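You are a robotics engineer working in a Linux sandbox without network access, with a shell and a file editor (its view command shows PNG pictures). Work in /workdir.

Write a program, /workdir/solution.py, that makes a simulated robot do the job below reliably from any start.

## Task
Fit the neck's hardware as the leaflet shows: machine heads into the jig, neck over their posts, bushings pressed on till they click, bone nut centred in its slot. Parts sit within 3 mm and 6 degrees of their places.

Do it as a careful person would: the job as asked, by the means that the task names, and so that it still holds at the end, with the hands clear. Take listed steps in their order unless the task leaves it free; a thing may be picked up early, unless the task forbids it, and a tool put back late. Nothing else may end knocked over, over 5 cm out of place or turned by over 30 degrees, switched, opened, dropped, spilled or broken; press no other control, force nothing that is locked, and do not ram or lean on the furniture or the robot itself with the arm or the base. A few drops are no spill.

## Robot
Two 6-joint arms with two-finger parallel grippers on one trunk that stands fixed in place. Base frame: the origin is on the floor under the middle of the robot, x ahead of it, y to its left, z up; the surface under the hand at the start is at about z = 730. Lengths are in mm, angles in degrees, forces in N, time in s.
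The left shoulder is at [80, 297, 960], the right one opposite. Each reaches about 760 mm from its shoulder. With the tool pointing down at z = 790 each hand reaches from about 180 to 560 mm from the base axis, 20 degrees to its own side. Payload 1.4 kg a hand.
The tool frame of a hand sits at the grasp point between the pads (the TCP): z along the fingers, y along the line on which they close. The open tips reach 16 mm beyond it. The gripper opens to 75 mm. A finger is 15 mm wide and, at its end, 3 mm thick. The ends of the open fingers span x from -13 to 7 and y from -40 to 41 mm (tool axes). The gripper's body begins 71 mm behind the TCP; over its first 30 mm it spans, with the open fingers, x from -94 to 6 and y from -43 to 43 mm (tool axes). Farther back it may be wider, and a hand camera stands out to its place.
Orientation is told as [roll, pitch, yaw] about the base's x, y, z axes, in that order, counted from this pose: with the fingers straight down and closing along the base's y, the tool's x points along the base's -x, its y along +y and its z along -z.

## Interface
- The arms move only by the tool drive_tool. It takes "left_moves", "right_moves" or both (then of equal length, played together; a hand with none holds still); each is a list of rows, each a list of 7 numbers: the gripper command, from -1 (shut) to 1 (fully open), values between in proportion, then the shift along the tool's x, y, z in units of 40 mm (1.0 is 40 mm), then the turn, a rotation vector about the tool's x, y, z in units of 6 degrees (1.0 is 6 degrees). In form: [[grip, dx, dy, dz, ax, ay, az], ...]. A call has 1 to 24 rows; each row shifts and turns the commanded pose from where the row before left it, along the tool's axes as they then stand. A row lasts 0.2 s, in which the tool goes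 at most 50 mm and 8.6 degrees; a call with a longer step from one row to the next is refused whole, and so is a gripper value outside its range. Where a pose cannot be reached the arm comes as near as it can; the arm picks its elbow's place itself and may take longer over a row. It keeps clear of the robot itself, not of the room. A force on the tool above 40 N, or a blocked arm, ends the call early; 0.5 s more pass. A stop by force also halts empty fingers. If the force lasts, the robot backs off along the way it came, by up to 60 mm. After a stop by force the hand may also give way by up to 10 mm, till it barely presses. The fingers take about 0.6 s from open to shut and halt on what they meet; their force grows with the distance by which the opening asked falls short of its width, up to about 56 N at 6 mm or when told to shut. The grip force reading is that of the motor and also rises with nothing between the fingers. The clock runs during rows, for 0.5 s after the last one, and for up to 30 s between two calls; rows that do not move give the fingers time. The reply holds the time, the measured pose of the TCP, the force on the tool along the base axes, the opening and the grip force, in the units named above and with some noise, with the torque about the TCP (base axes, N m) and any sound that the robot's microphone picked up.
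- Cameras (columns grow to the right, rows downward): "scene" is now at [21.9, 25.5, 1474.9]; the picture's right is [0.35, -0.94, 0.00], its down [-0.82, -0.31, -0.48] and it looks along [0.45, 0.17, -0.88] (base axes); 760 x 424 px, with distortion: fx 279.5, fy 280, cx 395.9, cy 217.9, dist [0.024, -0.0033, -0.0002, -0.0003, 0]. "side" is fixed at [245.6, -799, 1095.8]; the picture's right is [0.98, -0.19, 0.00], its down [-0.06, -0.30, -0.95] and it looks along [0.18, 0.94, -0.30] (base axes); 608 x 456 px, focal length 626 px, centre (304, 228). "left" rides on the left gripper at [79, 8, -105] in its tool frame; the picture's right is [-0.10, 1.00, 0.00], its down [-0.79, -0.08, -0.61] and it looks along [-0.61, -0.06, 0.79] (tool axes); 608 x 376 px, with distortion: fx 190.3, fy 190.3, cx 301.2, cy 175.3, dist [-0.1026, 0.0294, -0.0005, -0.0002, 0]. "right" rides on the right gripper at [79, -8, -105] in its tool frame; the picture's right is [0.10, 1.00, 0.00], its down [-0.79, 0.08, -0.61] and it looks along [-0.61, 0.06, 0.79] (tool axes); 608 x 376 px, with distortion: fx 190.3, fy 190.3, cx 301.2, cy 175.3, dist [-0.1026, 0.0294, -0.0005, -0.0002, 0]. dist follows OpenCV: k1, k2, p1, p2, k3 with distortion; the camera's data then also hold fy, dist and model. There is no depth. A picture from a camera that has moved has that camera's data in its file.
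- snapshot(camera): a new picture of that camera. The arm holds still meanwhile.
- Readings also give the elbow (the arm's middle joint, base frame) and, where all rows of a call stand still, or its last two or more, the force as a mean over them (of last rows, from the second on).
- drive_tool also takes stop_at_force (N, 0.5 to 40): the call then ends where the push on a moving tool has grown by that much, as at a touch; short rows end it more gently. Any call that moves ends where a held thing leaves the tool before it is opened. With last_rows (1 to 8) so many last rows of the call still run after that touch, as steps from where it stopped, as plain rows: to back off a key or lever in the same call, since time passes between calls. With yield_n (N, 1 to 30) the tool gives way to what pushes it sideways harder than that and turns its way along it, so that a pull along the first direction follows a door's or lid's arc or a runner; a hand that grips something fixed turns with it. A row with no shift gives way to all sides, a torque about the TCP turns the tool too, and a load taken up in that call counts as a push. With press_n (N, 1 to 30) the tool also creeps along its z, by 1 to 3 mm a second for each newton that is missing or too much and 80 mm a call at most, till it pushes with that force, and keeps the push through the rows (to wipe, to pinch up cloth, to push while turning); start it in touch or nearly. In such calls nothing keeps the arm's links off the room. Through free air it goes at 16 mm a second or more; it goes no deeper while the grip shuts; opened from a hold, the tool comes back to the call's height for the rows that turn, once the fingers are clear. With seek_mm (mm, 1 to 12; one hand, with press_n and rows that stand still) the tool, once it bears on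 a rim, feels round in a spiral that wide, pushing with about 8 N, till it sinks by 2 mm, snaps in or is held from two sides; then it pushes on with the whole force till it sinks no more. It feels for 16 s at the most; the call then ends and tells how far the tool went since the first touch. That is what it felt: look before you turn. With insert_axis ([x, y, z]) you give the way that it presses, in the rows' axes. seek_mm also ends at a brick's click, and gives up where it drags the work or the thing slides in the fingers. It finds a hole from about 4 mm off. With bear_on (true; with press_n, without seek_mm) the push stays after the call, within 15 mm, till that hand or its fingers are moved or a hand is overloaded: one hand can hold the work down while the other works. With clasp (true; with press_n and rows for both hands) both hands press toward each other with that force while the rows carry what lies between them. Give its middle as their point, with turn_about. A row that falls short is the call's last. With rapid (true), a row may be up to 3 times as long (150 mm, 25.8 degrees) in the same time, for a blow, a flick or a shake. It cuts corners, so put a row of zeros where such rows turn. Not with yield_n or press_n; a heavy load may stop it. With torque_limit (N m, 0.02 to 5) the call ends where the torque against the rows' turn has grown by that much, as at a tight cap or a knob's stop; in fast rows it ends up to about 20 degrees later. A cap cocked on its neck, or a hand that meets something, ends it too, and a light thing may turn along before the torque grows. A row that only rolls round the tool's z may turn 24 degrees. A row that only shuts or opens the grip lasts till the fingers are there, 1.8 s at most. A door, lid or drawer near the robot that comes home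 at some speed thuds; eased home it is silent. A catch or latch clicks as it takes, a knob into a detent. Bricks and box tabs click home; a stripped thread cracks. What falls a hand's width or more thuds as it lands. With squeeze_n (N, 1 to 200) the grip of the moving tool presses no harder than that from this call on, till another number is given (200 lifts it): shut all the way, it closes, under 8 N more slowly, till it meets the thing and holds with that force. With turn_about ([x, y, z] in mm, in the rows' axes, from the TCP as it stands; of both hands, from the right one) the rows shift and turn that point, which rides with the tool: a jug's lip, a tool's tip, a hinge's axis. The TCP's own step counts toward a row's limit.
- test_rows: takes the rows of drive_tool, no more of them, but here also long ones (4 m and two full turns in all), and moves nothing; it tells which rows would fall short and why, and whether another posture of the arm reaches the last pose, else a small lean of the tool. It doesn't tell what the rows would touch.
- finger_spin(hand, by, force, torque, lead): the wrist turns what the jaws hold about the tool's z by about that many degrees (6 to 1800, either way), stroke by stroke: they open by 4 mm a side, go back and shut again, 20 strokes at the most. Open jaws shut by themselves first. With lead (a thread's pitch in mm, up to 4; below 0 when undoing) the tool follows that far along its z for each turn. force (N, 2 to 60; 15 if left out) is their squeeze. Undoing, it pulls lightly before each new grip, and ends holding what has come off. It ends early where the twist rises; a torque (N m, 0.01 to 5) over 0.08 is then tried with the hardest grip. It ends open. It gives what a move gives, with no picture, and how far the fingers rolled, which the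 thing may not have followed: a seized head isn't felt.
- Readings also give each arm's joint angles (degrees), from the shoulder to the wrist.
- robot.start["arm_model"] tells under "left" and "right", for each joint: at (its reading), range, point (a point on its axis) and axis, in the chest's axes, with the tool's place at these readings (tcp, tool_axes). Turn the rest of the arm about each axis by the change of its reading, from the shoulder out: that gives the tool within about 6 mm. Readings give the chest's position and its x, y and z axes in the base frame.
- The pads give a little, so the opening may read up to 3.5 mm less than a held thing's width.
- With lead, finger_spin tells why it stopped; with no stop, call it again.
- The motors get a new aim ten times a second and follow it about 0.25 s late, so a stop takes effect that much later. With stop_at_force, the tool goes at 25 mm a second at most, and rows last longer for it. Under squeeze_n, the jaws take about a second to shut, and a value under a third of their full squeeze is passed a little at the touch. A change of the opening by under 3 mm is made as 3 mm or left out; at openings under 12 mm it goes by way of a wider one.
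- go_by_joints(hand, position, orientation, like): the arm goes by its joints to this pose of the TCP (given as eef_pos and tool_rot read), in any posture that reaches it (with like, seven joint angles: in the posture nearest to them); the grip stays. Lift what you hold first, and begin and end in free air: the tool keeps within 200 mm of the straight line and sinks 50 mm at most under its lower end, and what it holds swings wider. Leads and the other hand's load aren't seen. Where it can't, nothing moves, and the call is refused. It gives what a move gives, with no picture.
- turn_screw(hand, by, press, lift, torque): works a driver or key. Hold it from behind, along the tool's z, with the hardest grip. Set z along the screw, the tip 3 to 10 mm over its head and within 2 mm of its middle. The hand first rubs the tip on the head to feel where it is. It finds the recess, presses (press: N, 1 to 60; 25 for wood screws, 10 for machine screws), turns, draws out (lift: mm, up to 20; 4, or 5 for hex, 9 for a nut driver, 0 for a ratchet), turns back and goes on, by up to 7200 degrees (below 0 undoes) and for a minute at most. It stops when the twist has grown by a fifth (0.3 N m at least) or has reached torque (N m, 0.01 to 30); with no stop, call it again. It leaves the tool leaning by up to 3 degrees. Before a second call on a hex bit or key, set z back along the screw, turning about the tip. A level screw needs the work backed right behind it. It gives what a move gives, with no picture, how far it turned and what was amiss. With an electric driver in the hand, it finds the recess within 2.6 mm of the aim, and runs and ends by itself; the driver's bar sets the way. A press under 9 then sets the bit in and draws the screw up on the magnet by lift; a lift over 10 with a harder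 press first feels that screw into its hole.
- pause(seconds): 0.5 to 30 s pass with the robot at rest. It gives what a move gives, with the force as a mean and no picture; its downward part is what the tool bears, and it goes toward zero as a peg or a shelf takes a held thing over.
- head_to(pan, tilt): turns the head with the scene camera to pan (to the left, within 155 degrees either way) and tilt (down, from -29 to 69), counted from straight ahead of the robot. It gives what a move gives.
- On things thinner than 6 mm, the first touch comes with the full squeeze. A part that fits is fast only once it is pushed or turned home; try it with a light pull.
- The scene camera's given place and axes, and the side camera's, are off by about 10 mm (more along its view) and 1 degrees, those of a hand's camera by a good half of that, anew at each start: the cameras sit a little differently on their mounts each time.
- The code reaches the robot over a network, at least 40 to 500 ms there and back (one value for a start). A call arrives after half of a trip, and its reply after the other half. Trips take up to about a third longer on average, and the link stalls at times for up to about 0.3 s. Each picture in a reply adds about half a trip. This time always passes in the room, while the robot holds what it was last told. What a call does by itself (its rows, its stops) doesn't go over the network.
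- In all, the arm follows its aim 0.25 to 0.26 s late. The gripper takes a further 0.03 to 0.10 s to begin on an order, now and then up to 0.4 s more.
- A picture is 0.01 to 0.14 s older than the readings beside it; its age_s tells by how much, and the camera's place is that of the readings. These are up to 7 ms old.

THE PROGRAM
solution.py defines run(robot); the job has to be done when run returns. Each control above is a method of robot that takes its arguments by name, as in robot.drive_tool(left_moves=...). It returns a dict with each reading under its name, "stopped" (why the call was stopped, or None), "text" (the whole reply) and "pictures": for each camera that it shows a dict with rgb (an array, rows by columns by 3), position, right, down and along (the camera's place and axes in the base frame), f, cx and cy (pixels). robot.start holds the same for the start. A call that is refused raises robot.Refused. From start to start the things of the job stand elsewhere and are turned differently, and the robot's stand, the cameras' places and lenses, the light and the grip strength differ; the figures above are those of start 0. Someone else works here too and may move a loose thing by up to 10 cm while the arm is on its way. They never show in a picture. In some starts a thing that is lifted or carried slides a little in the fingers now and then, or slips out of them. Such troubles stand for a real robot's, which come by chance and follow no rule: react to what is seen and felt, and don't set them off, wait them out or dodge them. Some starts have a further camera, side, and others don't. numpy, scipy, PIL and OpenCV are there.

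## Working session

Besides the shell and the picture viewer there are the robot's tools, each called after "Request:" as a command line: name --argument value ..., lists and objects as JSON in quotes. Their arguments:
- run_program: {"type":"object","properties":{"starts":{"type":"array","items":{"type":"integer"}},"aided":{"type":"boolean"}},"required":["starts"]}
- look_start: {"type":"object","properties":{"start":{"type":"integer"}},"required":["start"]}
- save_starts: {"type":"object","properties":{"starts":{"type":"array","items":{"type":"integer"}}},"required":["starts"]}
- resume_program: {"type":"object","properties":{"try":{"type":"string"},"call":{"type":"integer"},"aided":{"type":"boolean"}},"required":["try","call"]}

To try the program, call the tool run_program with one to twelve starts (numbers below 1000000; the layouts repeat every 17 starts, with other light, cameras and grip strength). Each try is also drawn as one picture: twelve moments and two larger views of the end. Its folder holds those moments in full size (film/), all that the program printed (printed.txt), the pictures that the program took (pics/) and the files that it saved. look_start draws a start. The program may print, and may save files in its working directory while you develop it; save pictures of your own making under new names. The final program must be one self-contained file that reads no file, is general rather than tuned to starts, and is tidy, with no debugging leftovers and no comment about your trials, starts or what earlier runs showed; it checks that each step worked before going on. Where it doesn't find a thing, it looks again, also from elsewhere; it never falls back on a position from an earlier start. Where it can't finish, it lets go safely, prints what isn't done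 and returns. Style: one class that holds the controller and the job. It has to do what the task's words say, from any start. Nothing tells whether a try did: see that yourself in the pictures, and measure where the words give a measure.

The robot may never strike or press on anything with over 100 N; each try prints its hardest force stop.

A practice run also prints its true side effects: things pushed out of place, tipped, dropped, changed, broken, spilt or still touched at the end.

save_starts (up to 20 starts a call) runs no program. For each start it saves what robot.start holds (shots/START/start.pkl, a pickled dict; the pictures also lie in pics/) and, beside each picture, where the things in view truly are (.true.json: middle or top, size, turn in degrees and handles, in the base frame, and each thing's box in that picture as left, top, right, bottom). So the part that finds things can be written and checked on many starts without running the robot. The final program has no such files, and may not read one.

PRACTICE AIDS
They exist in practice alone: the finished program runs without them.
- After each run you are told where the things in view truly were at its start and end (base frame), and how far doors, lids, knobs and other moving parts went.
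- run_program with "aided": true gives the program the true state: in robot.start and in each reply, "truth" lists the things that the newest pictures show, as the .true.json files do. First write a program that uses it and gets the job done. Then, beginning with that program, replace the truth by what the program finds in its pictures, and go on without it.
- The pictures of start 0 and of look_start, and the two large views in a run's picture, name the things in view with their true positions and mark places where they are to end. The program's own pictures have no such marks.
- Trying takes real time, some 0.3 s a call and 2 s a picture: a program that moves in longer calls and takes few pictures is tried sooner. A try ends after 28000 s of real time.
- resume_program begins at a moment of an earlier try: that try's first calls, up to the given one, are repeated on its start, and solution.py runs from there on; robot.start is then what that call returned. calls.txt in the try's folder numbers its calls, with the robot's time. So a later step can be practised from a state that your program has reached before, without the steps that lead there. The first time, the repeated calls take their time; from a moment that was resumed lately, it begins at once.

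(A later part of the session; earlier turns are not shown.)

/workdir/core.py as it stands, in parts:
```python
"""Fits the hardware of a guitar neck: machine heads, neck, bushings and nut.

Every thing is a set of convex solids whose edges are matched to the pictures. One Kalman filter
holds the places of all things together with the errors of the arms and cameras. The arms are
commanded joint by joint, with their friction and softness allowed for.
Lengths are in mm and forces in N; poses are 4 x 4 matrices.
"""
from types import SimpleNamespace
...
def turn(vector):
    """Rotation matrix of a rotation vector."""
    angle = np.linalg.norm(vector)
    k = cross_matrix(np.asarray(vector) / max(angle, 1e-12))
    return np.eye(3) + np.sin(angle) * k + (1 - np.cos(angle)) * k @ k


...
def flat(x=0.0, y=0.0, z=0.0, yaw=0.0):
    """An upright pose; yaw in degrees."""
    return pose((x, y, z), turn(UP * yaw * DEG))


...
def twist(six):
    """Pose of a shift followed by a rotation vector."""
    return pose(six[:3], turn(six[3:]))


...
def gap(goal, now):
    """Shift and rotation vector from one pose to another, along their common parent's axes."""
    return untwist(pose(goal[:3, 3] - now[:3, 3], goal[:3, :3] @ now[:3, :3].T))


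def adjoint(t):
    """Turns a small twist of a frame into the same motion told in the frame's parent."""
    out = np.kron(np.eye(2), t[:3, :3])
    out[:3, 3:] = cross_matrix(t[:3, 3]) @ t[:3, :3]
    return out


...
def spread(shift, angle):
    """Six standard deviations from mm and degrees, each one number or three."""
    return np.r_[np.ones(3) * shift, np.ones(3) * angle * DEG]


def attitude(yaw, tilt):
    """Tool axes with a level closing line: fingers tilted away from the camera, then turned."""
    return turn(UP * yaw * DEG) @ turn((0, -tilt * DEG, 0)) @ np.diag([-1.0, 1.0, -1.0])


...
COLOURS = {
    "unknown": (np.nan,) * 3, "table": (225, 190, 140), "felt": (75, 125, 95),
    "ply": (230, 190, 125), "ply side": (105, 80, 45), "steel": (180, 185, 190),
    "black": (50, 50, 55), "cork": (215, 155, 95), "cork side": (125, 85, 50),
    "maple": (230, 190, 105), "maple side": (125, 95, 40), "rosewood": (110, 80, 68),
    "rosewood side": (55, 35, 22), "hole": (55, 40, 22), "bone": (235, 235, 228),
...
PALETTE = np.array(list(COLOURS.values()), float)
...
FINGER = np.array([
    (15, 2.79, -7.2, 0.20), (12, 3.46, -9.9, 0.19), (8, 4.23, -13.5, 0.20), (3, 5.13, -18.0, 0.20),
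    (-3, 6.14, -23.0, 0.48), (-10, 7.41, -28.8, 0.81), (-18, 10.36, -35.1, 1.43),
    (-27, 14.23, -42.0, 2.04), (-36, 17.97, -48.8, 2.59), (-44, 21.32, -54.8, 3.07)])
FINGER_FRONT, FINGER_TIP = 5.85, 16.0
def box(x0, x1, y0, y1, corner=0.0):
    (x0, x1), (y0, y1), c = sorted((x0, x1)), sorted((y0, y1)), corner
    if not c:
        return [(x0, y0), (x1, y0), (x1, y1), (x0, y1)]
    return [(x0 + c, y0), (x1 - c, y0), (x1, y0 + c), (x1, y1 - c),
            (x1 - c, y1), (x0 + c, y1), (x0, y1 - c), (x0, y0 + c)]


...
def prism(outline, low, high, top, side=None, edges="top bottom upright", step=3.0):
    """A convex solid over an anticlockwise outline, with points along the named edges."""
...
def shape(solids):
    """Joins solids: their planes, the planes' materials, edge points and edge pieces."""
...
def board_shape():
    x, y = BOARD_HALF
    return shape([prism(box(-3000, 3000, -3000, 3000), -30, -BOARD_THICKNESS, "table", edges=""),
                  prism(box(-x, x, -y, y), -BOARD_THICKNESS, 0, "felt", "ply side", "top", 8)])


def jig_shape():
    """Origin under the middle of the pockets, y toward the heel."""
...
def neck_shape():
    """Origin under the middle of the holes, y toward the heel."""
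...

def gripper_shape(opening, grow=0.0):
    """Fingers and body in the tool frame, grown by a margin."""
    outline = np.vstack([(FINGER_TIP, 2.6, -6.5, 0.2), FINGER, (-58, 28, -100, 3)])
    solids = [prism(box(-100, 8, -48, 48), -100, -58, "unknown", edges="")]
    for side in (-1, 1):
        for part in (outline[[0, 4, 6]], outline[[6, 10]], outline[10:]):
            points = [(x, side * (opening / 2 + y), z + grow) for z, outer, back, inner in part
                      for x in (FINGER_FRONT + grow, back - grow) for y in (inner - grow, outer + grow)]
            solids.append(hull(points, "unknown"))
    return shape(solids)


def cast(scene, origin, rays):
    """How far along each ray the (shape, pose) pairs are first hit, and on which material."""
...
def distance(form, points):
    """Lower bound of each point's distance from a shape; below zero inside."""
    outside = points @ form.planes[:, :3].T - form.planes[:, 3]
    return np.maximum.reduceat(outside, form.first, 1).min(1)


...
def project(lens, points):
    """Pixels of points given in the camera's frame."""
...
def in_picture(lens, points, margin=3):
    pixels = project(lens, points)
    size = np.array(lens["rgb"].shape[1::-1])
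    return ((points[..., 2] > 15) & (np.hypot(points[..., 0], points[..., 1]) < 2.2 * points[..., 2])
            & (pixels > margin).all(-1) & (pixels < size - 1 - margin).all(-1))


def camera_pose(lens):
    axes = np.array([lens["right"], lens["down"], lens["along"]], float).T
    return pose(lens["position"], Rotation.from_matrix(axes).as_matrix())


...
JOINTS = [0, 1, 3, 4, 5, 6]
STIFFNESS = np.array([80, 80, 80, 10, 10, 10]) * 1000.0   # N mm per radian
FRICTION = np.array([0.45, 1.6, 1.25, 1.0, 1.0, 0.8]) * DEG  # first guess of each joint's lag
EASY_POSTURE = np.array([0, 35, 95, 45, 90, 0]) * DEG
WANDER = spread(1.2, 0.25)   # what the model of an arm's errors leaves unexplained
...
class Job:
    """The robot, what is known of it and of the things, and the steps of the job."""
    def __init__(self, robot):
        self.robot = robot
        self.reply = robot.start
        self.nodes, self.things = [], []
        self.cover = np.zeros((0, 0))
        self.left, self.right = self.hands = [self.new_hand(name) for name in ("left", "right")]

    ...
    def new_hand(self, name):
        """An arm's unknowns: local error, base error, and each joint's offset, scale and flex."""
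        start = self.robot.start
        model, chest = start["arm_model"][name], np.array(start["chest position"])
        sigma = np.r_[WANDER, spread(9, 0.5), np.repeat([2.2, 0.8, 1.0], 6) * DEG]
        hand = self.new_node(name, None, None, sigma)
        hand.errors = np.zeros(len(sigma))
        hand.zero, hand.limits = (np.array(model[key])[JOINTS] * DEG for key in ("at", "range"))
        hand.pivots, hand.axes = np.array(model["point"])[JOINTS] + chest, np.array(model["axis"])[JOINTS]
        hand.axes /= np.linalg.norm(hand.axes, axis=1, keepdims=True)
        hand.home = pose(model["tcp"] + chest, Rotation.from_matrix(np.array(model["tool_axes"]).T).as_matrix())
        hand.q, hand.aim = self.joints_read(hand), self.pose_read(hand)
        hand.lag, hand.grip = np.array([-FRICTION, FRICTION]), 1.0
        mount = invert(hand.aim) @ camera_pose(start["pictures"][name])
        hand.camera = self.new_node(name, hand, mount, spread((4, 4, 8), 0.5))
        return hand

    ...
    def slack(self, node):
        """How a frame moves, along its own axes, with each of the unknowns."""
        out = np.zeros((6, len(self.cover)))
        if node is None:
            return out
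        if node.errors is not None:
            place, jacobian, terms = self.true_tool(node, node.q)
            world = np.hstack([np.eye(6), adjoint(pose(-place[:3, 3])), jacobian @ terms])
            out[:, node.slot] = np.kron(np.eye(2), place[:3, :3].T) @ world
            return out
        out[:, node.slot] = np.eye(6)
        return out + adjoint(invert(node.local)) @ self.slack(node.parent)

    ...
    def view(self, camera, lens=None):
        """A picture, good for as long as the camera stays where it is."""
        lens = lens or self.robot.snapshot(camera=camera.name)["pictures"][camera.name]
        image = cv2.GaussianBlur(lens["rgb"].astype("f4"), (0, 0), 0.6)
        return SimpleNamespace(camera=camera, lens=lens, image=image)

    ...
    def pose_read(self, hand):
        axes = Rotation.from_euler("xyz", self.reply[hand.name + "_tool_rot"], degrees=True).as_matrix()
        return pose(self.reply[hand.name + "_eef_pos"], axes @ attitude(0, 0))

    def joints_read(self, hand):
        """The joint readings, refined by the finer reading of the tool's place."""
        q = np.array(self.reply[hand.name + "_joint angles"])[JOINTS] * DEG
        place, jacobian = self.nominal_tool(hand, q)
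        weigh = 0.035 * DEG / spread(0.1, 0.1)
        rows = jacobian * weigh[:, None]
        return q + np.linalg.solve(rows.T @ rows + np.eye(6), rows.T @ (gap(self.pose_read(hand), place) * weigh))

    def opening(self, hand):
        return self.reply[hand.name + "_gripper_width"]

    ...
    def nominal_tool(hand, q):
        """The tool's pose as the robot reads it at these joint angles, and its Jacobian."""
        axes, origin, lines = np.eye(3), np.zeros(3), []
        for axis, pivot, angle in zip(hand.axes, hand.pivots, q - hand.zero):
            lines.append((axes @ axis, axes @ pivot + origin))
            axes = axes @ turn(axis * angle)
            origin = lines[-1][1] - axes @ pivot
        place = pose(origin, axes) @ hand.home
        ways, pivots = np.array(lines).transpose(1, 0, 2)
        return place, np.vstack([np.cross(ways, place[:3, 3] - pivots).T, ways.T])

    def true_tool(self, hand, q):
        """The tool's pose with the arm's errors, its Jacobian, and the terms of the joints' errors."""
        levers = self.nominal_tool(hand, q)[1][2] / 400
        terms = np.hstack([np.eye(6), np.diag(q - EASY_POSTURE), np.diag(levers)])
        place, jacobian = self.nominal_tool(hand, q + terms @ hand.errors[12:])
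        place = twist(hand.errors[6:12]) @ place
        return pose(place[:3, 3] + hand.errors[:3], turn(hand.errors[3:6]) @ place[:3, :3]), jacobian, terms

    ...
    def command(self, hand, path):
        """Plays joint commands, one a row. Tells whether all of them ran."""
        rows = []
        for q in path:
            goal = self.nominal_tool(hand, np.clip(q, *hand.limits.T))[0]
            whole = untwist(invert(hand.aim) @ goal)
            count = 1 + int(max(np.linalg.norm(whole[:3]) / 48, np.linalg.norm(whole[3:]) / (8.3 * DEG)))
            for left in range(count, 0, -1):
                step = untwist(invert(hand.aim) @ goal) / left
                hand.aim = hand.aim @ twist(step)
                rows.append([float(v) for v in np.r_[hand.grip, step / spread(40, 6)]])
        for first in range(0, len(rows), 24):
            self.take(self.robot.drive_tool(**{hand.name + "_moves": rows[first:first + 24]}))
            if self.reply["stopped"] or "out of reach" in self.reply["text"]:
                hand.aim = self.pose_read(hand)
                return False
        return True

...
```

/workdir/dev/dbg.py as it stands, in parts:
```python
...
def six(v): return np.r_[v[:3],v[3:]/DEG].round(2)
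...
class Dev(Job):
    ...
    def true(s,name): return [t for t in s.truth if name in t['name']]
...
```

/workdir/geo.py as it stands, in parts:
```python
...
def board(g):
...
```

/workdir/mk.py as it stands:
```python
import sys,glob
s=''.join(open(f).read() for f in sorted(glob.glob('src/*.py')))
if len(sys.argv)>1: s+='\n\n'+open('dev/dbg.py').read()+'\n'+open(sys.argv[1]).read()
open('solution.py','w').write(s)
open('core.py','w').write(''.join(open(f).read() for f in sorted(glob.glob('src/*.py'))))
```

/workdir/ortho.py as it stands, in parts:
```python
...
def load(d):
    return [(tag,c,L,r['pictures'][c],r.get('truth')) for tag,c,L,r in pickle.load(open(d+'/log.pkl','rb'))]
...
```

View /workdir/v/a.png

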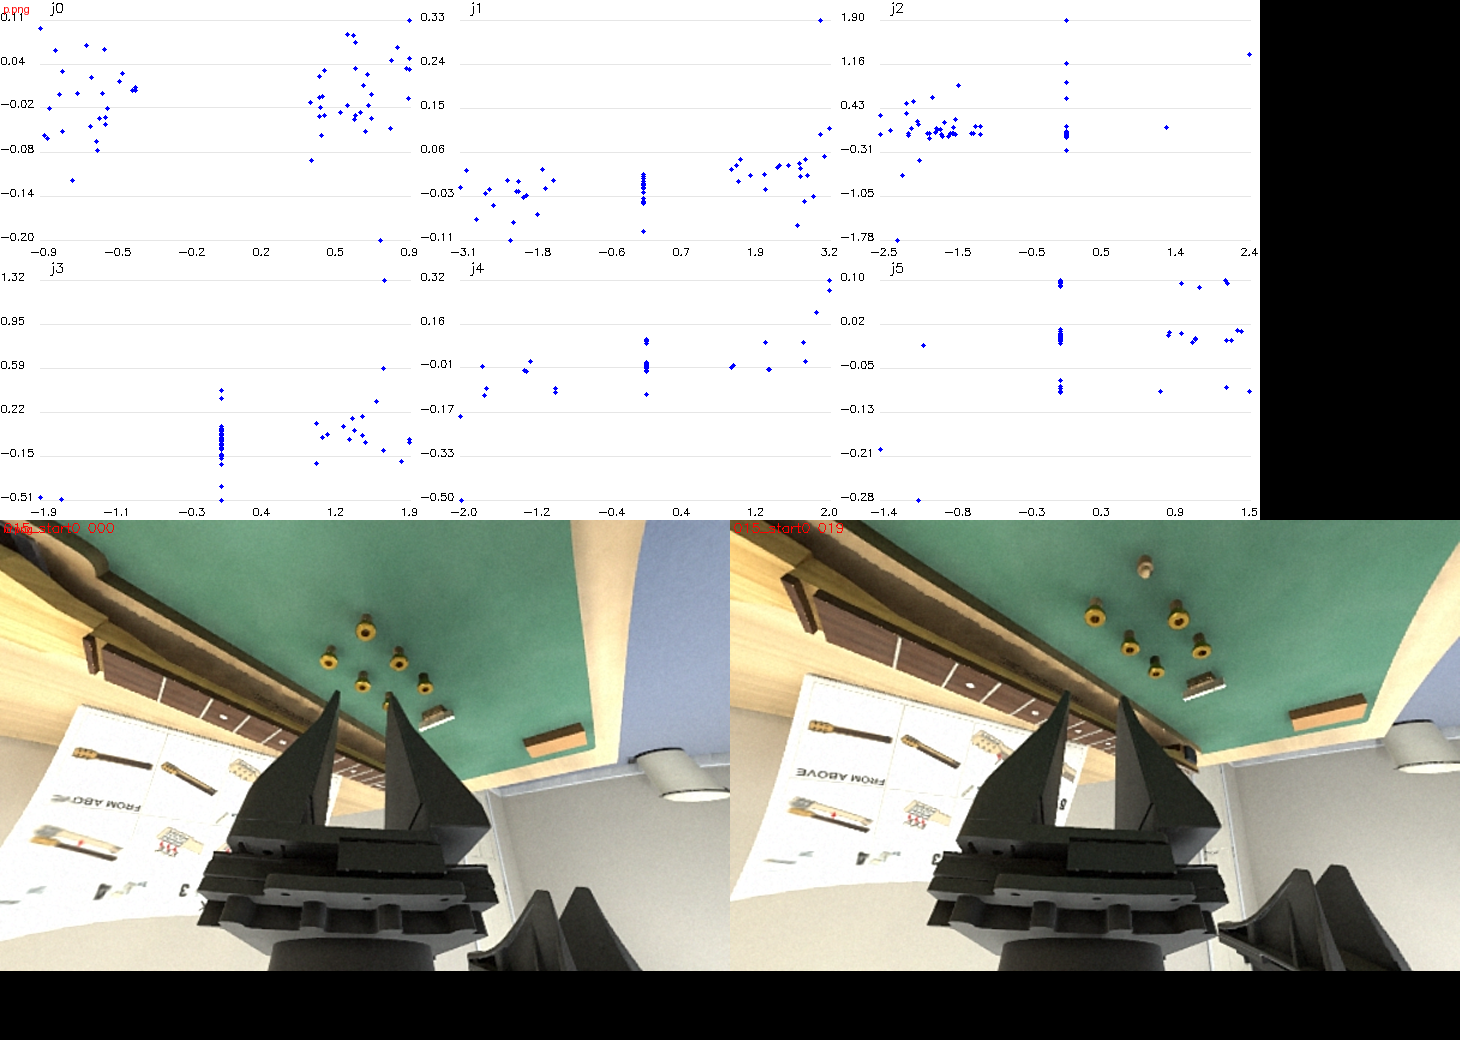

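```bash
cd /workdir && cp -r src src_old && cat > src/a_geom.py <<'E'
"""Fits the hardware of a guitar neck: machine heads, neck, bushings and nut.

Every thing is a set of convex solids whose edges are matched to the pictures. One Kalman filter
holds the places of all things together with the errors of the arms and cameras. The arms are
commanded joint by joint, with their friction and softness allowed for.
Lengths are in mm and forces in N; poses are 4 x 4 matrices, or arrays of them.
"""
from types import SimpleNamespace

import cv2
import numpy as np
from scipy.spatial import ConvexHull
from scipy.spatial.transform import Rotation

DEG = np.pi / 180
ALONG, UP = np.eye(3)[1:]
SKEW = np.cross(np.eye(3)[:, None], np.eye(3)).transpose(0, 2, 1)


# ------------------------------------------------------------------ rigid motions

def turn(vector):
    """Rotation matrix of a rotation vector."""
    angle = np.linalg.norm(vector, axis=-1)[..., None, None] + 1e-12
    k = np.einsum("...i,ijk->...jk", vector, SKEW) / angle
    return np.eye(3) + np.sin(angle) * k + (1 - np.cos(angle)) * k @ k


def about(axis, degrees):
    return turn(np.multiply.outer(np.multiply(degrees, DEG), axis))


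def pose(at=(0, 0, 0), axes=np.eye(3)):
    out = np.zeros(np.broadcast_shapes(np.shape(at)[:-1], axes.shape[:-2]) + (4, 4))
    out[..., :3, :3], out[..., :3, 3], out[..., 3, 3] = axes, at, 1
    return out


def flat(x=0.0, y=0.0, z=0.0, yaw=0.0):
    """An upright pose; yaw in degrees."""
    return pose((x, y, z), about(UP, yaw))


def invert(t):
    return np.linalg.inv(t)


def carry(t, points):
    shift = t[..., :3, 3] if np.ndim(points) == 1 else t[..., None, :3, 3]
    return np.asarray(points, float) @ t[..., :3, :3].swapaxes(-1, -2) + shift


def twist(six):
    """Pose of a shift followed by a rotation vector."""
    return pose(six[..., :3], turn(six[..., 3:]))


def untwist(t):
    vector = Rotation.from_matrix(t[..., :3, :3].reshape(-1, 3, 3)).as_rotvec()
    return np.concatenate([t[..., :3, 3], vector.reshape(t.shape[:-2] + (3,))], -1)


def gap(goal, now):
    """Shift and rotation vector from one pose to another, along their common parent's axes."""
    return untwist(pose(goal[..., :3, 3] - now[..., :3, 3],
                        goal[..., :3, :3] @ now[..., :3, :3].swapaxes(-1, -2)))


def adjoint(t):
    """Turns a small twist of a frame into the same motion told in the frame's parent."""
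    out = np.kron(np.eye(2), t[:3, :3])
    out[:3, 3:] = np.tensordot(t[:3, 3], SKEW, 1) @ t[:3, :3]
    return out


def yaw_of(t):
    return np.arctan2(t[..., 1, 0], t[..., 0, 0]) / DEG


def lean_of(t):
    return np.arccos(np.clip(t[..., 2, 2], -1, 1)) / DEG


def wrap(degrees):
    return (degrees + 180) % 360 - 180


def spread(shift, angle):
    """Six standard deviations from mm and degrees, each one number or three."""
    return np.r_[np.ones(3) * shift, np.ones(3) * angle * DEG]


def attitude(yaw, tilt):
    """Tool axes with a level closing line: fingers tilted away from the camera, then turned."""
    return about(UP, yaw) @ about(-ALONG, tilt) @ np.diag([-1.0, 1.0, -1.0])


def holding(point, pad, axes):
    """Tool poses with these axes that bring the point `pad` of the tool to a point."""
    return pose(point - axes @ pad, axes)


E
python - <<'E'
import re
s=open('/workdir/src/b_shapes.py').read()
s=s.replace('''    """Fingers and body in the tool frame, grown by a margin."""
    outline = np.vstack([(FINGER_TIP, 2.6, -6.5, 0.2), FINGER, (-58, 28, -100, 3)])
    solids = [prism(box(-100, 8, -48, 48), -100, -58, "unknown", edges="")]
''','''    """Fingers and body in the tool frame, the fingers grown by a margin."""
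    outline = np.vstack([(FINGER_TIP, 2.6, -6.5, 0.2), FINGER, (-58, 28, -100, 3)])
    solids = [prism(box(-100, 8, -48, 48), -100, -58, "unknown", edges="")]
    if with_camera:
        solids.append(prism(box(8, 106, -24, 24), -150, -102, "unknown", edges=""))
''').replace('def gripper_shape(opening, grow=0.0):','def gripper_shape(opening, grow=0.0, with_camera=False):')
s=s.replace('''    outside = points @ form.planes[:, :3].T - form.planes[:, 3]
    return np.maximum.reduceat(outside, form.first, 1).min(1)
''','''    outside = points.astype("f4") @ form.planes[:, :3].T.astype("f4") - form.planes[:, 3].astype("f4")
    return np.maximum.reduceat(outside, form.first, -1).min(-1)


def from_above(scene, x, y):
    """Height and material of a scene's top at the points of a grid."""
    eye = np.array([0, 0, 20000.0])
    points = np.stack(np.broadcast_arrays(x, y[:, None], 0.0), -1)
    depth, material = cast(scene, eye, (points - eye).reshape(-1, 3) / eye[2])
    return (eye[2] - depth).reshape(len(y), len(x)), material.reshape(len(y), len(x))
''')
open('/workdir/src/b_shapes.py','w').write(s)
E
cat > src/e_motion.py <<'E'
    # ---- the arms: readings and kinematics

    def pose_read(self, hand):
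        axes = Rotation.from_euler("xyz", self.reply[hand.name + "_tool_rot"], degrees=True).as_matrix()
        return pose(self.reply[hand.name + "_eef_pos"], axes @ attitude(0, 0))

    def joints_read(self, hand):
        """The joint readings, refined by the finer reading of the tool's place."""
        q = np.array(self.reply[hand.name + "_joint angles"])[JOINTS] * DEG
        place, jacobian = self.nominal_tool(hand, q)
        weigh = 0.035 * DEG / spread(0.1, 0.1)
        rows, error = jacobian * weigh[:, None], gap(self.pose_read(hand), place) * weigh
        return q + np.linalg.solve(rows.T @ rows + np.eye(6), rows.T @ error)

    def opening(self, hand):
        return self.reply[hand.name + "_gripper_width"]

    @staticmethod
    def nominal_tool(hand, q):
        """The tool's pose as the robot reads it at these joint angles, and its Jacobian."""
        place, ways, pivots = pose(q[..., :3] * 0), [], []
        for axis, pivot, angle in zip(hand.axes, hand.pivots, np.moveaxis(q - hand.zero, -1, 0)):
            ways.append(place[..., :3, :3] @ axis)
            pivots.append(carry(place, pivot))
            axes = turn(angle[..., None] * axis)
            place = place @ pose(pivot - axes @ pivot, axes)
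        place = place @ hand.home
        columns = np.concatenate([np.cross(ways, place[..., :3, 3] - pivots), ways], -1)
        return place, np.moveaxis(columns, 0, -1)

    def true_tool(self, hand, q):
        """The tool's pose with the arm's errors, its Jacobian, and the terms of the joints' errors."""
        levers = self.nominal_tool(hand, q)[1][..., 2, :] / 400
        terms = np.stack([np.ones_like(q), q - EASY_POSTURE, levers], -2)
        place, jacobian = self.nominal_tool(hand, q + (terms * hand.errors[12:].reshape(3, 6)).sum(-2))
        place = twist(hand.errors[6:12]) @ place
        place = pose(place[..., :3, 3] + hand.errors[:3], turn(hand.errors[3:6]) @ place[..., :3, :3])
        return place, jacobian, terms

    def solve(self, hand, goal, q=None):
        """Joint angles for poses, well inside their limits, and by how much they miss them."""
        if q is None:
            way = goal[..., :3, 3] - hand.pivots[0]
            q = np.zeros(goal.shape[:-2] + (6,)) + EASY_POSTURE
            q[..., 0] = np.arctan2(way[..., 1], way[..., 0])
            q[..., 5] = wrap(q[..., 0] / DEG - yaw_of(goal) + 180) * DEG
        low, high = (hand.limits + np.array([5, -5]) * DEG).T
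        low[2] = STRAIGHTEST_ELBOW
        weigh = spread(1, 200 / DEG)
        for _ in range(10):
            q = np.clip(q, low, high)
            place, jacobian, _ = self.true_tool(hand, q)
            error = gap(goal, place) * weigh
            miss = np.linalg.norm(error, axis=-1)
            if miss.max() < 0.02:
                break
            pull = np.einsum("...ij,...i->...j", jacobian, error * weigh)
            free = ~((q == low) & (pull < 0) | (q == high) & (pull > 0))
            rows = jacobian * weigh[:, None] * free[..., None, :]
            normal = rows.swapaxes(-1, -2) @ rows + np.eye(6) * (1 + 20 * miss[..., None, None])
            step = np.linalg.solve(normal, (pull * free)[..., None])[..., 0]
            q = q + step / np.maximum(1, np.abs(step).max(-1, keepdims=True) / 0.7)
        return np.clip(q, low, high), miss

    def point_jacobian(self, hand, point):
        """How a point of the tool moves and turns with the joints."""
        place, jacobian, _ = self.true_tool(hand, hand.q)
        return adjoint(pose(-place[:3, :3] @ point)) @ jacobian

    def lead_terms(self, hand, q, way):
        """A joint's command has to lead it by these terms times the unknowns in hand.lead.

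        They stand for each joint's offset, an offset of the aim, the load, and each joint's friction."""
        jacobian = self.nominal_tool(hand, q)[1]
        friction = FRICTION + FRICTION_BY_REACH * np.abs(jacobian[2])
        return np.c_[np.eye(6), np.linalg.inv(jacobian)[:, :3], jacobian[2] / STIFFNESS,
                     np.diag(way * friction)]

    def lead(self, hand, q, way=0.0):
        """The command that leaves the arm at q, after its joints have moved this way."""
        return q + self.lead_terms(hand, q, way) @ hand.lead

    # ---- the arms: moving

    def take(self, reply):
        """Takes in new readings. What is known of an arm's local errors fades as it moves."""
        self.reply = reply
        for hand in self.hands:
            before, hand.q = hand.q, self.joints_read(hand)
            travel = np.linalg.norm((hand.q - before) * [450, 450, 350, 240, 240, 100])
            if travel < 0.5:
                continue
            keep, local = np.exp(-(travel + 3) / 100), slice(hand.slot.start, hand.slot.start + 6)
            hand.errors[:6] *= keep
            self.cover[local] *= keep
            self.cover[:, local] *= keep
            self.cover[local, local] += np.diag(WANDER ** 2 * (1 - keep ** 2))
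            hand.lead_cover += np.diag(LEAD_DRIFT ** 2 * travel / 300)

    def rows_to(self, hand, goal, aim, longest=1.0):
        """Rows of drive_tool from one commanded pose to another."""
        whole = untwist(invert(aim) @ goal)
        count = 1 + int(max(np.linalg.norm(whole[:3]) / 48, np.linalg.norm(whole[3:]) / 8.3 / DEG) / longest)
        rows = []
        for left in range(count, 0, -1):
            step = untwist(invert(aim) @ goal) / left
            aim = aim @ twist(step)
            rows.append([hand.grip] + (step / spread(40, 6)).tolist())
        return rows

    def command(self, hand, path, rapid=False):
        """Plays joint commands, about one a row. Tells whether all of them ran."""
        rows = []
        for goal in self.nominal_tool(hand, np.clip(path, *hand.limits.T))[0]:
            rows += self.rows_to(hand, goal, hand.aim, 3 if rapid else 1)
            hand.aim = goal
        for first in range(0, len(rows), 24):
            self.take(self.robot.drive_tool(rapid=rapid, **{hand.name + "_moves": rows[first:first + 24]}))
            self.heard += self.reply["text"]
            if self.reply["stopped"] or "out of reach" in self.reply["text"]:
                self.take_aim(hand)
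                return False
        return True

    def take_aim(self, hand):
        """Sets the commanded pose to the present one, so that it is known again."""
        hand.aim = self.pose_read(hand)
        try:
            self.take(self.robot.go_by_joints(hand=hand.name, position=self.reply[hand.name + "_eef_pos"],
                                              orientation=self.reply[hand.name + "_tool_rot"]))
        except self.robot.Refused:
            hand.lead_cover[6:9, 6:9] += np.eye(3) * 3.0 ** 2

    def follow(self, hand, path, in_free_air=True):
        """Goes through joint postures and ends at rest. Learns from where the arm ends."""
        commands, way, run, last = [], np.zeros(6), np.zeros(6), hand.q
        for q in path:
            change = np.where(np.abs(q - last) > 0.12 * DEG, q - last, 0)
            run = np.where(change * way < 0, 0, run) + np.abs(change)
            way, last = np.where(change != 0, np.sign(change), way), last + change
            commands.append(self.lead(hand, q, way))
        if not self.command(hand, commands + commands[-1:] * 3 + [self.lead(hand, path[-1])]):
            raise RuntimeError("the %s arm was stopped: %s" % (hand.name, self.reply["stopped"]))
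        short, terms = path[-1] - hand.q, self.lead_terms(hand, path[-1], way)
        moved = (run > 0.8 * DEG) & (np.abs(short) < 2.5 * DEG) & in_free_air
        noise = (np.eye(6) * (0.14 * DEG) ** 2 + terms[:, 6:9] @ terms[:, 6:9].T * 0.7 ** 2)[moved][:, moved]
        link = hand.lead_cover @ terms[moved].T
        gain = link @ np.linalg.inv(terms[moved] @ link + noise)
        hand.lead += gain @ short[moved]
        hand.lead_cover -= gain @ link.T

    def line(self, hand, q, goal, step):
        """Joint postures along a straight way from a posture to a pose, slower at the ends."""
        start, end = self.true_tool(hand, q)[0], self.solve(hand, goal)[0]
        way = gap(self.true_tool(hand, end)[0], start)
        count = 2 + int(max(np.linalg.norm(way[:3]) / step, np.abs(end - q).max() / (0.25 * step * DEG)))
        share = (1 - np.cos(np.arange(1, count + 1) / count * np.pi))[:, None] / 2
        guess = q + (end - q) * share
        axes = (turn(way[3:] * share) @ start[:3, :3] if np.abs(end - q)[5] < 60 * DEG
                else self.true_tool(hand, guess)[0][:, :3, :3])
        return list(self.solve(hand, pose(start[:3, 3] + way[:3] * share, axes), guess)[0][:-1]) + [end]

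    def move(self, hand, *goals, step=25.0):
        path = [hand.q]
        for goal in goals:
            path += self.line(hand, path[-1], goal, step)
        self.follow(hand, path[1:])

    def rise(self, hand, height):
        self.move(hand, flat(z=height) @ self.place(hand), step=6.0)

    def travel(self, hand, goal):
        """Goes to a pose, high enough to pass over everything on the board."""
        stops = [self.place(hand), goal]
        if np.abs(gap(*stops)[[0, 1, 5]] / [30, 30, 0.3]).max() < 1:
            return self.move(hand, goal, step=15.0)
        lacks = [self.place(self.board)[2, 3] + TRAVEL_HEIGHT - stop[2, 3] for stop in stops]
        return self.move(hand, *[flat(z=lack) @ stop for lack, stop in zip(lacks, stops) if lack > 3], goal)

    def park(self, hand):
        goal = pose(hand.pivots[0] * [0, 1.4, 1] + [330, 0, 10], attitude(hand.pivots[0][1] / 15, 0))
        if np.linalg.norm(gap(goal, self.place(hand))[:3]) > 40:
            self.travel(hand, goal)

    def over(self, hand, goal, height):
        """The pose from which the shoulder alone lowers the hand by this much to a goal."""
        q = self.solve(hand, goal)[0]
        q[1] += height / self.true_tool(hand, q)[1][2, 1]
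        return self.true_tool(hand, q)[0]

    def steer(self, hand, goal, point):
        """Turns of the shoulder and the wrist that give a point of the tool its place and yaw in a goal."""
        now, used, change = self.place(hand), [1, 3, 4, 5], np.zeros(6)
        jacobian = self.point_jacobian(hand, point)[[0, 1, 2, 5]]
        error = gap(goal @ pose(point), now @ pose(point))[[0, 1, 2, 5]]
        for _ in range(3):
            change[used] += np.linalg.solve(jacobian[:, used], error)
            error = gap(goal @ pose(point), self.true_tool(hand, hand.q + change)[0] @ pose(point))[[0, 1, 2, 5]]
        return change

    def trim(self, hand, goal, point, tolerance):
        """Nudges the wrist till the shoulder's arc leads a point of the tool to its goal.

        Tells how far off it was at first, in mm."""
        offs = []
        for _ in range(8):
            change = self.steer(hand, goal, point) * [0, 0, 0, 1, 1, 1]
            effect = np.linalg.norm(self.point_jacobian(hand, point)[:2], axis=0)
            off = np.abs(change) * np.maximum(effect, 30)
            offs.append(np.linalg.norm(off))
            if off.max() < tolerance:
                break
            way, before = np.sign(change) * (off > 0.7 * tolerance), hand.q
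            side = (way > 0).astype(int), np.arange(6)
            kick = way * (hand.kick[side] + np.minimum(np.abs(change), 2 * DEG) / KICK_YIELD)
            if not self.command(hand, self.lead(hand, hand.q) + np.outer([1, 0, 0], kick)):
                raise RuntimeError("the %s wrist was stopped" % hand.name)
            short = way * (np.clip(change, -2 * DEG, 2 * DEG) - (hand.q - before))
            share = 0.6 / (1 + np.abs(change) / (0.5 * DEG))
            hand.kick[side] = np.clip(hand.kick[side] + share * short / KICK_YIELD, 0.5 * DEG, 2.5 * DEG)
        return offs[0]

    def lower(self, hand, goal, point, beyond=0.0, in_free_air=True):
        """Lowers a point of the tool to its height in a goal by the shoulder, then straight on down."""
        change = self.steer(hand, goal, point) * [0, 1, 0, 0, 0, 0]
        count = 2 + int(abs(change[1]) / (0.4 * DEG))
        path = [hand.q + change * share for share in np.arange(1, count + 1) / count]
        if beyond:
            path += self.line(hand, path[-1], flat(z=-beyond) @ self.true_tool(hand, path[-1])[0], 4.0)
        self.follow(hand, path, in_free_air)

    def set_fingers(self, hand, opening):
        hand.grip = float(np.clip(opening / 37.5 - 1, -1, 1))
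        self.take(self.robot.drive_tool(**{hand.name + "_moves": [[hand.grip] + [0.0] * 6] * 3}))

E
python - <<'E'
s=open('/workdir/src/d_state.py').read()
s=s.replace('''FRICTION = np.array([0.45, 1.6, 1.25, 1.0, 1.0, 0.8]) * DEG  # first guess of each joint's lag
''','''FRICTION = np.array([0.42, 0.45, 0.9, 0.9, 0.8, 0.75]) * DEG   # by how much each joint trails
FRICTION_BY_REACH = np.array([0, 0.0023, 0, 0, 0, 0]) * DEG
LEAD_GUESS = np.r_[np.zeros(9), 0.9, np.ones(6)]
LEAD_DOUBT = np.r_[np.full(6, 0.12 * DEG), np.ones(3), 0.8, np.full(6, 0.25)]
LEAD_DRIFT = np.r_[np.full(6, 0.05 * DEG), np.ones(3), 0.1, np.full(6, 0.04)]
LOAD = 9   # the place of the load among the unknowns of the lead
KICK_YIELD = 0.4   # the share of a one-row kick beyond its friction that a wrist joint follows
STRAIGHTEST_ELBOW = 25 * DEG
TRAVEL_HEIGHT = 100.0
''')
s=s.replace('''        hand.lag, hand.grip = np.array([-FRICTION, FRICTION]), 1.0
''','''        hand.lead, hand.lead_cover = LEAD_GUESS.copy(), np.diag(LEAD_DOUBT ** 2)
        hand.kick, hand.grip = np.full((2, 6), 1.2 * DEG), 1.0
''')
s=s.replace("adjoint(pose(-place[:3, 3])), jacobian @ terms])","adjoint(pose(-place[:3, 3])), *(jacobian * terms[:, None])])")
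s=s.replace("self.nodes, self.things = [], []","self.nodes, self.things, self.heard = [], [], \"\"")
open('/workdir/src/d_state.py','w').write(s)
E
python mk.py && cat > t.py <<'E'
from core import *
import pickle,time
np.set_printoptions(suppress=True,linewidth=200,precision=2)
st=pickle.load(open('shots/0/start.pkl','rb'))
j=Job(SimpleNamespace(start=st));h=j.right
Y=np.arange(24)*15.;T=np.arange(-10,41,5.)
G=holding(np.array([590,-93,780.]),np.array([0,0,8.]),attitude(Y[:,None],T))
t=time.time();q,m=j.solve(h,G);print(time.time()-t);print(m.round(1)[:8]);print((q[:8,:,2]/DEG).round())
t=time.time();q,m=j.solve(h,G[2,8]);print(time.time()-t,q/DEG,m)
t=time.time();p=j.line(h,h.q,G[2,8],25);print(time.time()-t,len(p),np.array(p)/DEG)
print(j.slack(h).shape, j.lead(h,h.q,np.ones(6))/DEG-h.q/DEG)
E
python t.py
```

```text
0.041823387145996094
[[ 84.8  72.2  58.8  38.5 135.6 110.6   0.    0.    0.    0.    0. ]
 [ 88.3  74.8  60.6  46.2 135.6 107.9   0.    0.    0.    0.    0. ]
 [ 88.   74.6  60.4  46.2 135.6 108.1   0.    0.    0.    0.    0. ]
 [ 84.   71.6  58.4  38.3 135.5 111.3   0.    0.    0.    0.    0. ]
 [ 76.6  66.   54.6  36.4 135.5 116.2   4.8   0.    0.    0.    0. ]
 [ 66.4  58.1  49.3  33.8 135.4 121.8   9.   27.4   0.    0.    0. ]
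 [ 53.9  41.9  36.1 143.1 135.4 127.5 118.4 105.5   9.5   4.3   0.1]
 [ 34.2 144.1 141.2 138.4 135.6 133.1 131.1 129.5 128.3 127.6 127.2]]
[[25. 25. 25. 25. 25. 25. 27. 49. 61. 71. 79.]
 [25. 25. 25. 25. 25. 25. 31. 52. 64. 74. 83.]
 [25. 25. 25. 25. 25. 25. 31. 51. 64. 74. 82.]
 [25. 25. 25. 25. 25. 25. 25. 48. 60. 70. 79.]
 [25. 25. 25. 25. 25. 25. 25. 40. 53. 63. 70.]
 [25. 25. 25. 25. 25. 25. 25. 25. 39. 49. 56.]
 [25. 25. 25. 25. 25. 25. 25. 25. 25. 25. 25.]
 [25. 25. 25. 25. 25. 25. 25. 25. 25. 25. 25.]]
0.005239963531494141 [20.52 58.48 63.99 27.88 85.28 -8.22] 0.00021291386516004426
0.010489463806152344 14 [[32.4  18.42 88.9  72.22 89.13 31.26]
 [31.88 19.57 88.6  70.3  89.46 29.68]
 [31.05 21.45 88.08 67.2  89.92 27.15]
 [29.98 24.03 87.29 63.08 90.36 23.8 ]
 [28.75 27.22 86.17 58.17 90.66 19.82]
 [27.43 30.96 84.62 52.77 90.71 15.44]
 [26.09 35.14 82.57 47.27 90.42 10.9 ]
 [24.8  39.6  79.97 42.04 89.81  6.45]
 [23.6  44.17 76.86 37.43 88.93  2.31]
 [22.54 48.57 73.41 33.7  87.91 -1.31]
 [21.68 52.52 69.93 30.95 86.9  -4.27]
 [21.04 55.69 66.87 29.15 86.05 -6.44]
 [20.65 57.76 64.75 28.18 85.48 -7.78]
 [20.52 58.48 63.99 27.88 85.28 -8.22]]
(6, 72) [0.42 0.94 0.76 1.09 0.67 0.75]
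```

```bash
cd /workdir && python - <<'E'
s=open('/workdir/src/e_motion.py').read()
a=s.index('        for _ in range(10):\n            q = np.clip(q, low, high)');b=s.index('    def point_jacobian')
s=s[:a]+'''        q = np.clip(q, low, high)
        for _ in range(8):
            place, jacobian, _ = self.true_tool(hand, q)
            error, rows = (gap(goal, place) * weigh)[..., None], jacobian * weigh[:, None]
            miss = np.linalg.norm(error[..., 0], axis=-1)
            if miss.max() < 0.02:
                break
            step, free = np.zeros(q.shape), np.ones(q.shape)
            for _ in range(2):
                part = rows * free[..., None, :]
                normal = part.swapaxes(-1, -2) @ part + np.eye(6) * (1 + 20 * miss[..., None, None])
                step += np.linalg.solve(normal, part.swapaxes(-1, -2) @ (error - rows @ step[..., None]))[..., 0]
                free = (q + step > low) & (q + step < high)
                step = np.clip(step, low - q, high - q)
            q = q + step / np.maximum(1, np.abs(step).max(-1, keepdims=True) / 0.7)
        return q, miss

'''+s[b:]
open('/workdir/src/e_motion.py','w').write(s)
E
python mk.py; python t.py | head -20
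```

```text
0.07402920722961426
[[101.5  98.3  51.5  38.5  25.5  12.5   0.    0.    0.    0.    0. ]
 [104.6  67.   53.2  39.4  25.5  11.6   0.    0.    0.    0.    0. ]
 [104.3  66.8  53.1  39.3  25.5  11.7   0.    0.    0.    0.    0. ]
 [100.7  97.7  51.1  38.3  25.5  12.7   0.    0.    0.    0.    0. ]
 [ 94.2  91.8  47.5  36.4  25.4  14.5   3.7   0.    0.    0.    0. ]
 [ 85.4  83.7  42.4  33.8  25.3  17.1   9.    1.2   0.    0.    0. ]
 [ 75.3  74.2  73.4  30.6  25.3  20.3  15.5  11.1   7.    3.3   0.1]
 [ 64.8  64.   29.2  27.1  25.4  23.9  22.8  22.1  21.7  21.7  22. ]]
[[25. 25. 25. 25. 25. 25. 27. 49. 61. 71. 79.]
 [25. 25. 25. 25. 25. 25. 31. 52. 64. 74. 83.]
 [25. 25. 25. 25. 25. 25. 31. 51. 64. 74. 82.]
 [25. 25. 25. 25. 25. 25. 25. 48. 60. 70. 79.]
 [25. 25. 25. 25. 25. 25. 25. 40. 53. 63. 70.]
 [25. 25. 25. 25. 25. 25. 25. 25. 39. 49. 56.]
 [25. 25. 25. 25. 25. 25. 25. 25. 25. 25. 25.]
 [25. 25. 25. 25. 25. 25. 25. 25. 25. 25. 25.]]
0.0084228515625 [20.52 58.48 63.99 27.87 85.28 -8.22] 0.0064475783996855406
0.018468856811523438 14 [[32.4  18.42 88.9  72.22 89.13 31.26]
 [31.88 19.57 88.6  70.3  89.46 29.68]
```

```bash
cd /workdir && cat >> src/c_image.py <<'E'
def stamp(form, rest, cell, margin):
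    """A shape in a resting pose as seen from above on the felt, and the place of that picture's corner."""
    corners = np.clip(carry(rest, form.corners), *np.percentile(carry(rest, form.points), [0, 100], axis=0))
    x, y = (np.arange(corners[:, i].min() - margin, corners[:, i].max() + margin, cell / 2) for i in (0, 1))
    colours = PALETTE[from_above([(form, rest)], x, y)[1]]
    colours = np.where(np.isnan(colours), COLOURS["felt"], colours).astype("f4")
    return cv2.GaussianBlur(colours, (0, 0), 1.5)[::2, ::2], (x[0], y[0])


def sightings(view, frame, half, cell, yaws, tint, stamps):
    """Where stamps match a picture that is laid out on the plane z = 0 of a frame, the best first.

    The frame is given in the camera's; tint turns colours into the channels that are compared."""
    x, y = (np.arange(-size, size, cell) for size in half)
    grid = np.stack(np.broadcast_arrays(x, y[:, None], 0.0), -1)
    image, found = (view.image @ tint).astype("f4"), []
    for yaw in yaws:
        points = carry(frame @ flat(yaw=yaw), grid)
        top = cv2.remap(image, project(view.lens, points).astype("f4"), None, cv2.INTER_LINEAR)
        unseen = ~in_picture(view.lens, points)
        top[unseen] = np.array(COLOURS["felt"]) @ tint
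        for number, (colours, corner) in enumerate(stamps):
            template = (colours @ tint).astype("f4")
            contrast = cv2.matchTemplate(top, template, cv2.TM_CCOEFF) / (template.var((0, 1)).sum() * template[..., 0].size)
            score = cv2.matchTemplate(top, template, cv2.TM_CCOEFF_NORMED) * np.clip(contrast / 0.4, 0, 1)
            for row, column in zip(*np.nonzero((score > 0.3) & (score == cv2.dilate(score, np.ones((9, 9)))))):
                found.append((score[row, column], number,
                              flat(yaw=yaw) @ flat(x[column] - corner[0], y[row] - corner[1])))
    return sorted(found, key=lambda item: -item[0])


E
python mk.py; cat > t.py <<'E'
from core import *
import pickle,time,json,glob,sys
np.set_printoptions(suppress=True,linewidth=200,precision=2)
B=board_shape();J=jig_shape();N=neck_shape()
t=time.time();sb=stamp(B,flat(),10,40);sj=stamp(J,flat(),4,16);sn=stamp(N,flat(),4,16);print(time.time()-t)
for s in range(17):
    st=pickle.load(open(f'shots/{s}/start.pkl','rb'))
    T={t['name']:t for t in json.load(open(f'shots/{s}/pics/000_scene.true.json'))['things']}
    lens=st['pictures']['scene'];v=SimpleNamespace(lens=lens,image=cv2.GaussianBlur(lens['rgb'].astype('f4'),(0,0),.6))
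    back=invert(camera_pose(lens));t=time.time()
    F=flat(450,0,739)
    f=sightings(v,back@F,(700,900),10,np.arange(-90,90,3),np.array([[-1],[1.5],[-.5]]),[sb])
    b=F@f[0][2];out=f'{s} board {f[0][0]:.2f} {b[:2,3]-T["green job board"]["centre"][:2]} {yaw_of(b):.0f}'
    for nm,sx,z,tr in (('jig',sj,12,(96,-243)),('neck',sn,33,(-118,-243))):
        f=sightings(v,back@b@flat(z=z),(260,460),4,np.r_[-21:22:1.5,159:202:1.5],np.eye(3),[sx])
        out+=f' | {nm} '+(f'{f[0][0]:.2f} {f[0][2][:2,3]-tr} {yaw_of(f[0][2]):.1f}' if f else 'none')
    print(out,round(time.time()-t,1))
E
python t.py
```

```text
0.4340500831604004Traceback (most recent call last):
  File "/workdir/t.py", line 13, in <module>
    b=F@f[0][2];out=f'{s} board {f[0][0]:.2f} {b[:2,3]-T["green job board"]["centre"][:2]} {yaw_of(b):.0f}'
        ~^^^
IndexError: list index out of range
```

```bash
cd /workdir && cat > t2.py <<'E'
from core import *
import pickle
ims=[]
for s in (0,3,7,12,14,16):
    st=pickle.load(open(f'shots/{s}/start.pkl','rb'));lens=st['pictures']['scene'];im=lens['rgb'].astype('f4')
    g=im@np.array([-1,1.5,-.5]);ims.append(np.hstack([lens['rgb'][60:400,200:620,::-1],np.repeat(np.clip(128+g*2,0,255)[60:400,200:620,None],3,2).astype('u1')]))
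    print(np.percentile(g,[50,97,99]), im[g>np.percentile(g,98)].mean(0))
cv2.imwrite('v/m.png',np.vstack([np.hstack(ims[i:i+2]) for i in (0,2,4)]))
B=board_shape();print(stamp(B,flat(),10,40)[0].shape,stamp(B,flat(),10,40)[1])
E
python t2.py
```

```text
[ 1.5 39.5 50.5] [ 83.92921  125.11767   98.657845]
[-8.  23.5 44. ] [ 96.64875  128.68867   97.443344]
[-0.5 28.  46.5] [ 82.07675  121.51326   93.551094]
[-2.5 42.5 51.5] [ 93.05668  138.28966  107.173164]
[-1. 31. 46.] [ 80.19441  116.870804  94.50186 ]
[-11.5  28.5  41. ] [110.50813 136.81972 100.7245 ]
(82, 41, 3) (np.float64(-205.0), np.float64(-410.0))
```

View /workdir/v/m.png

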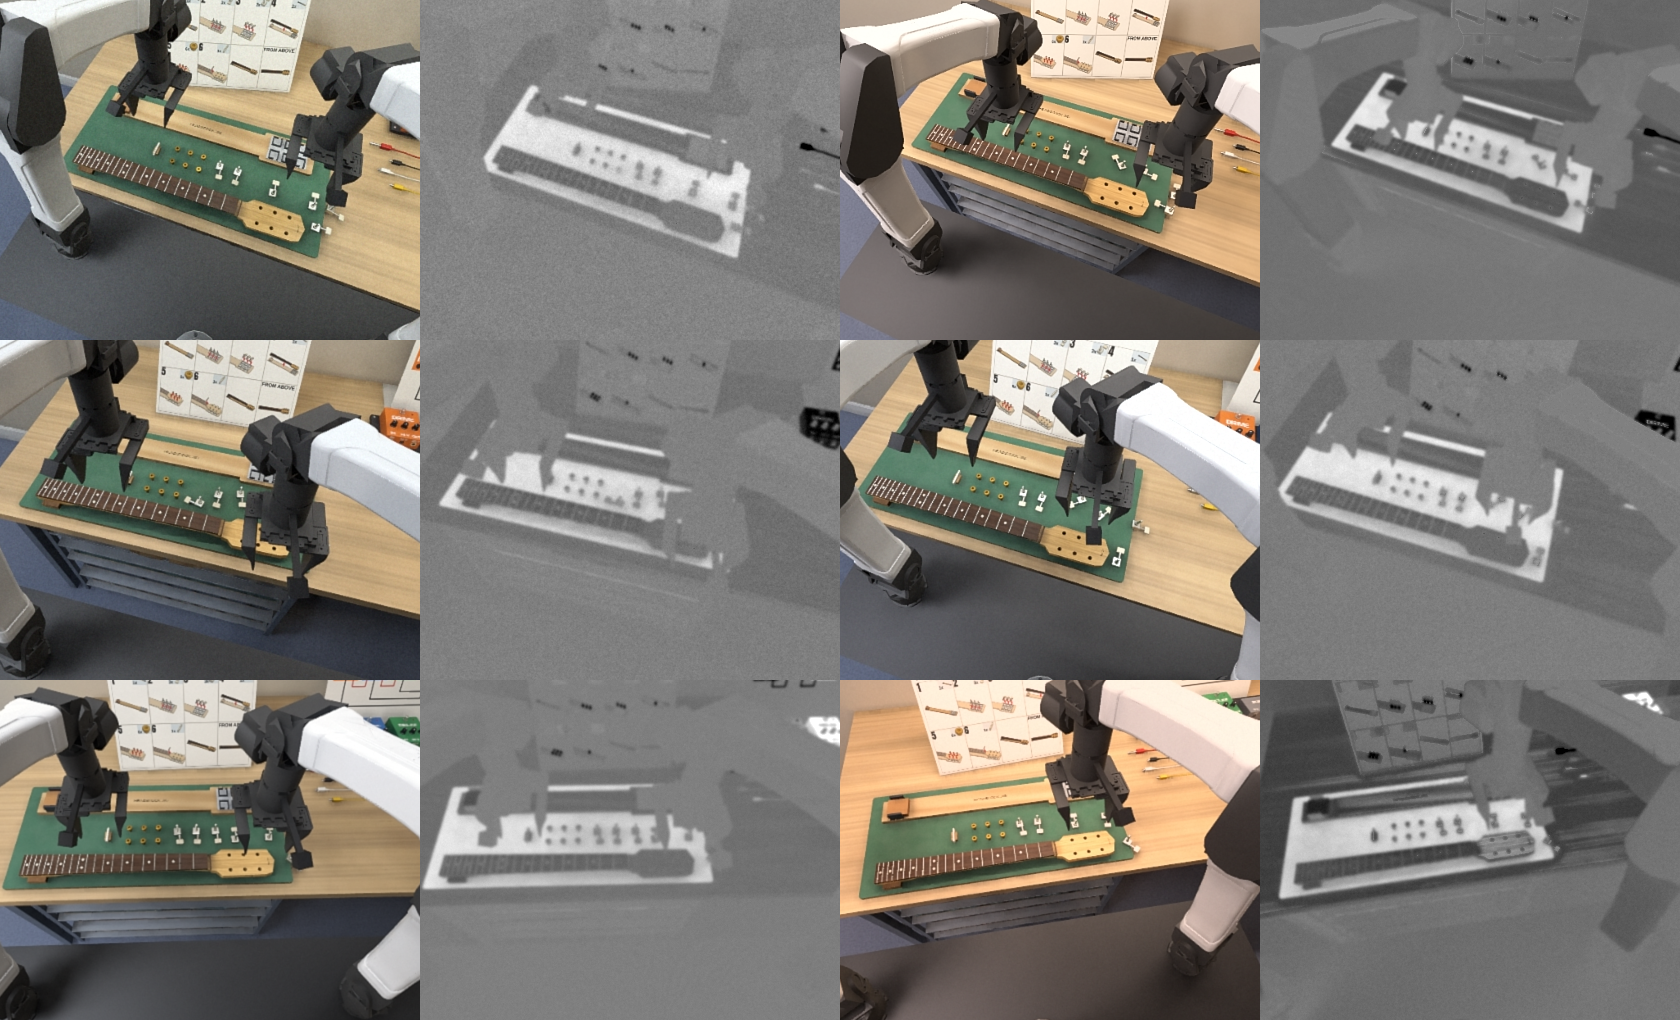

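```bash
cd /workdir && python - <<'E'
s=open('/workdir/src/c_image.py').read()
s=s.replace('''        unseen = ~in_picture(view.lens, points)
        top[unseen] = np.array(COLOURS["felt"]) @ tint
''','''        top[~in_picture(view.lens, points)] = np.median(image[::8, ::8], (0, 1))
''').replace("np.clip(contrast / 0.4, 0, 1)","np.clip(contrast / 0.3, 0, 1)").replace("(score > 0.3)","(score > 0.2)")
open('/workdir/src/c_image.py','w').write(s)
E
python mk.py; python t.py
```

```text
0.4310426712036133
0 board 0.40 [81.53 31.59] 3 | jig 0.66 [-74.95 -22.64] -1.5 | neck 0.77 [-87.62 -15.39] -3.0 6.4Traceback (most recent call last):
  File "/workdir/t.py", line 13, in <module>
    b=F@f[0][2];out=f'{s} board {f[0][0]:.2f} {b[:2,3]-T["green job board"]["centre"][:2]} {yaw_of(b):.0f}'
        ~^^^
IndexError: list index out of range
```

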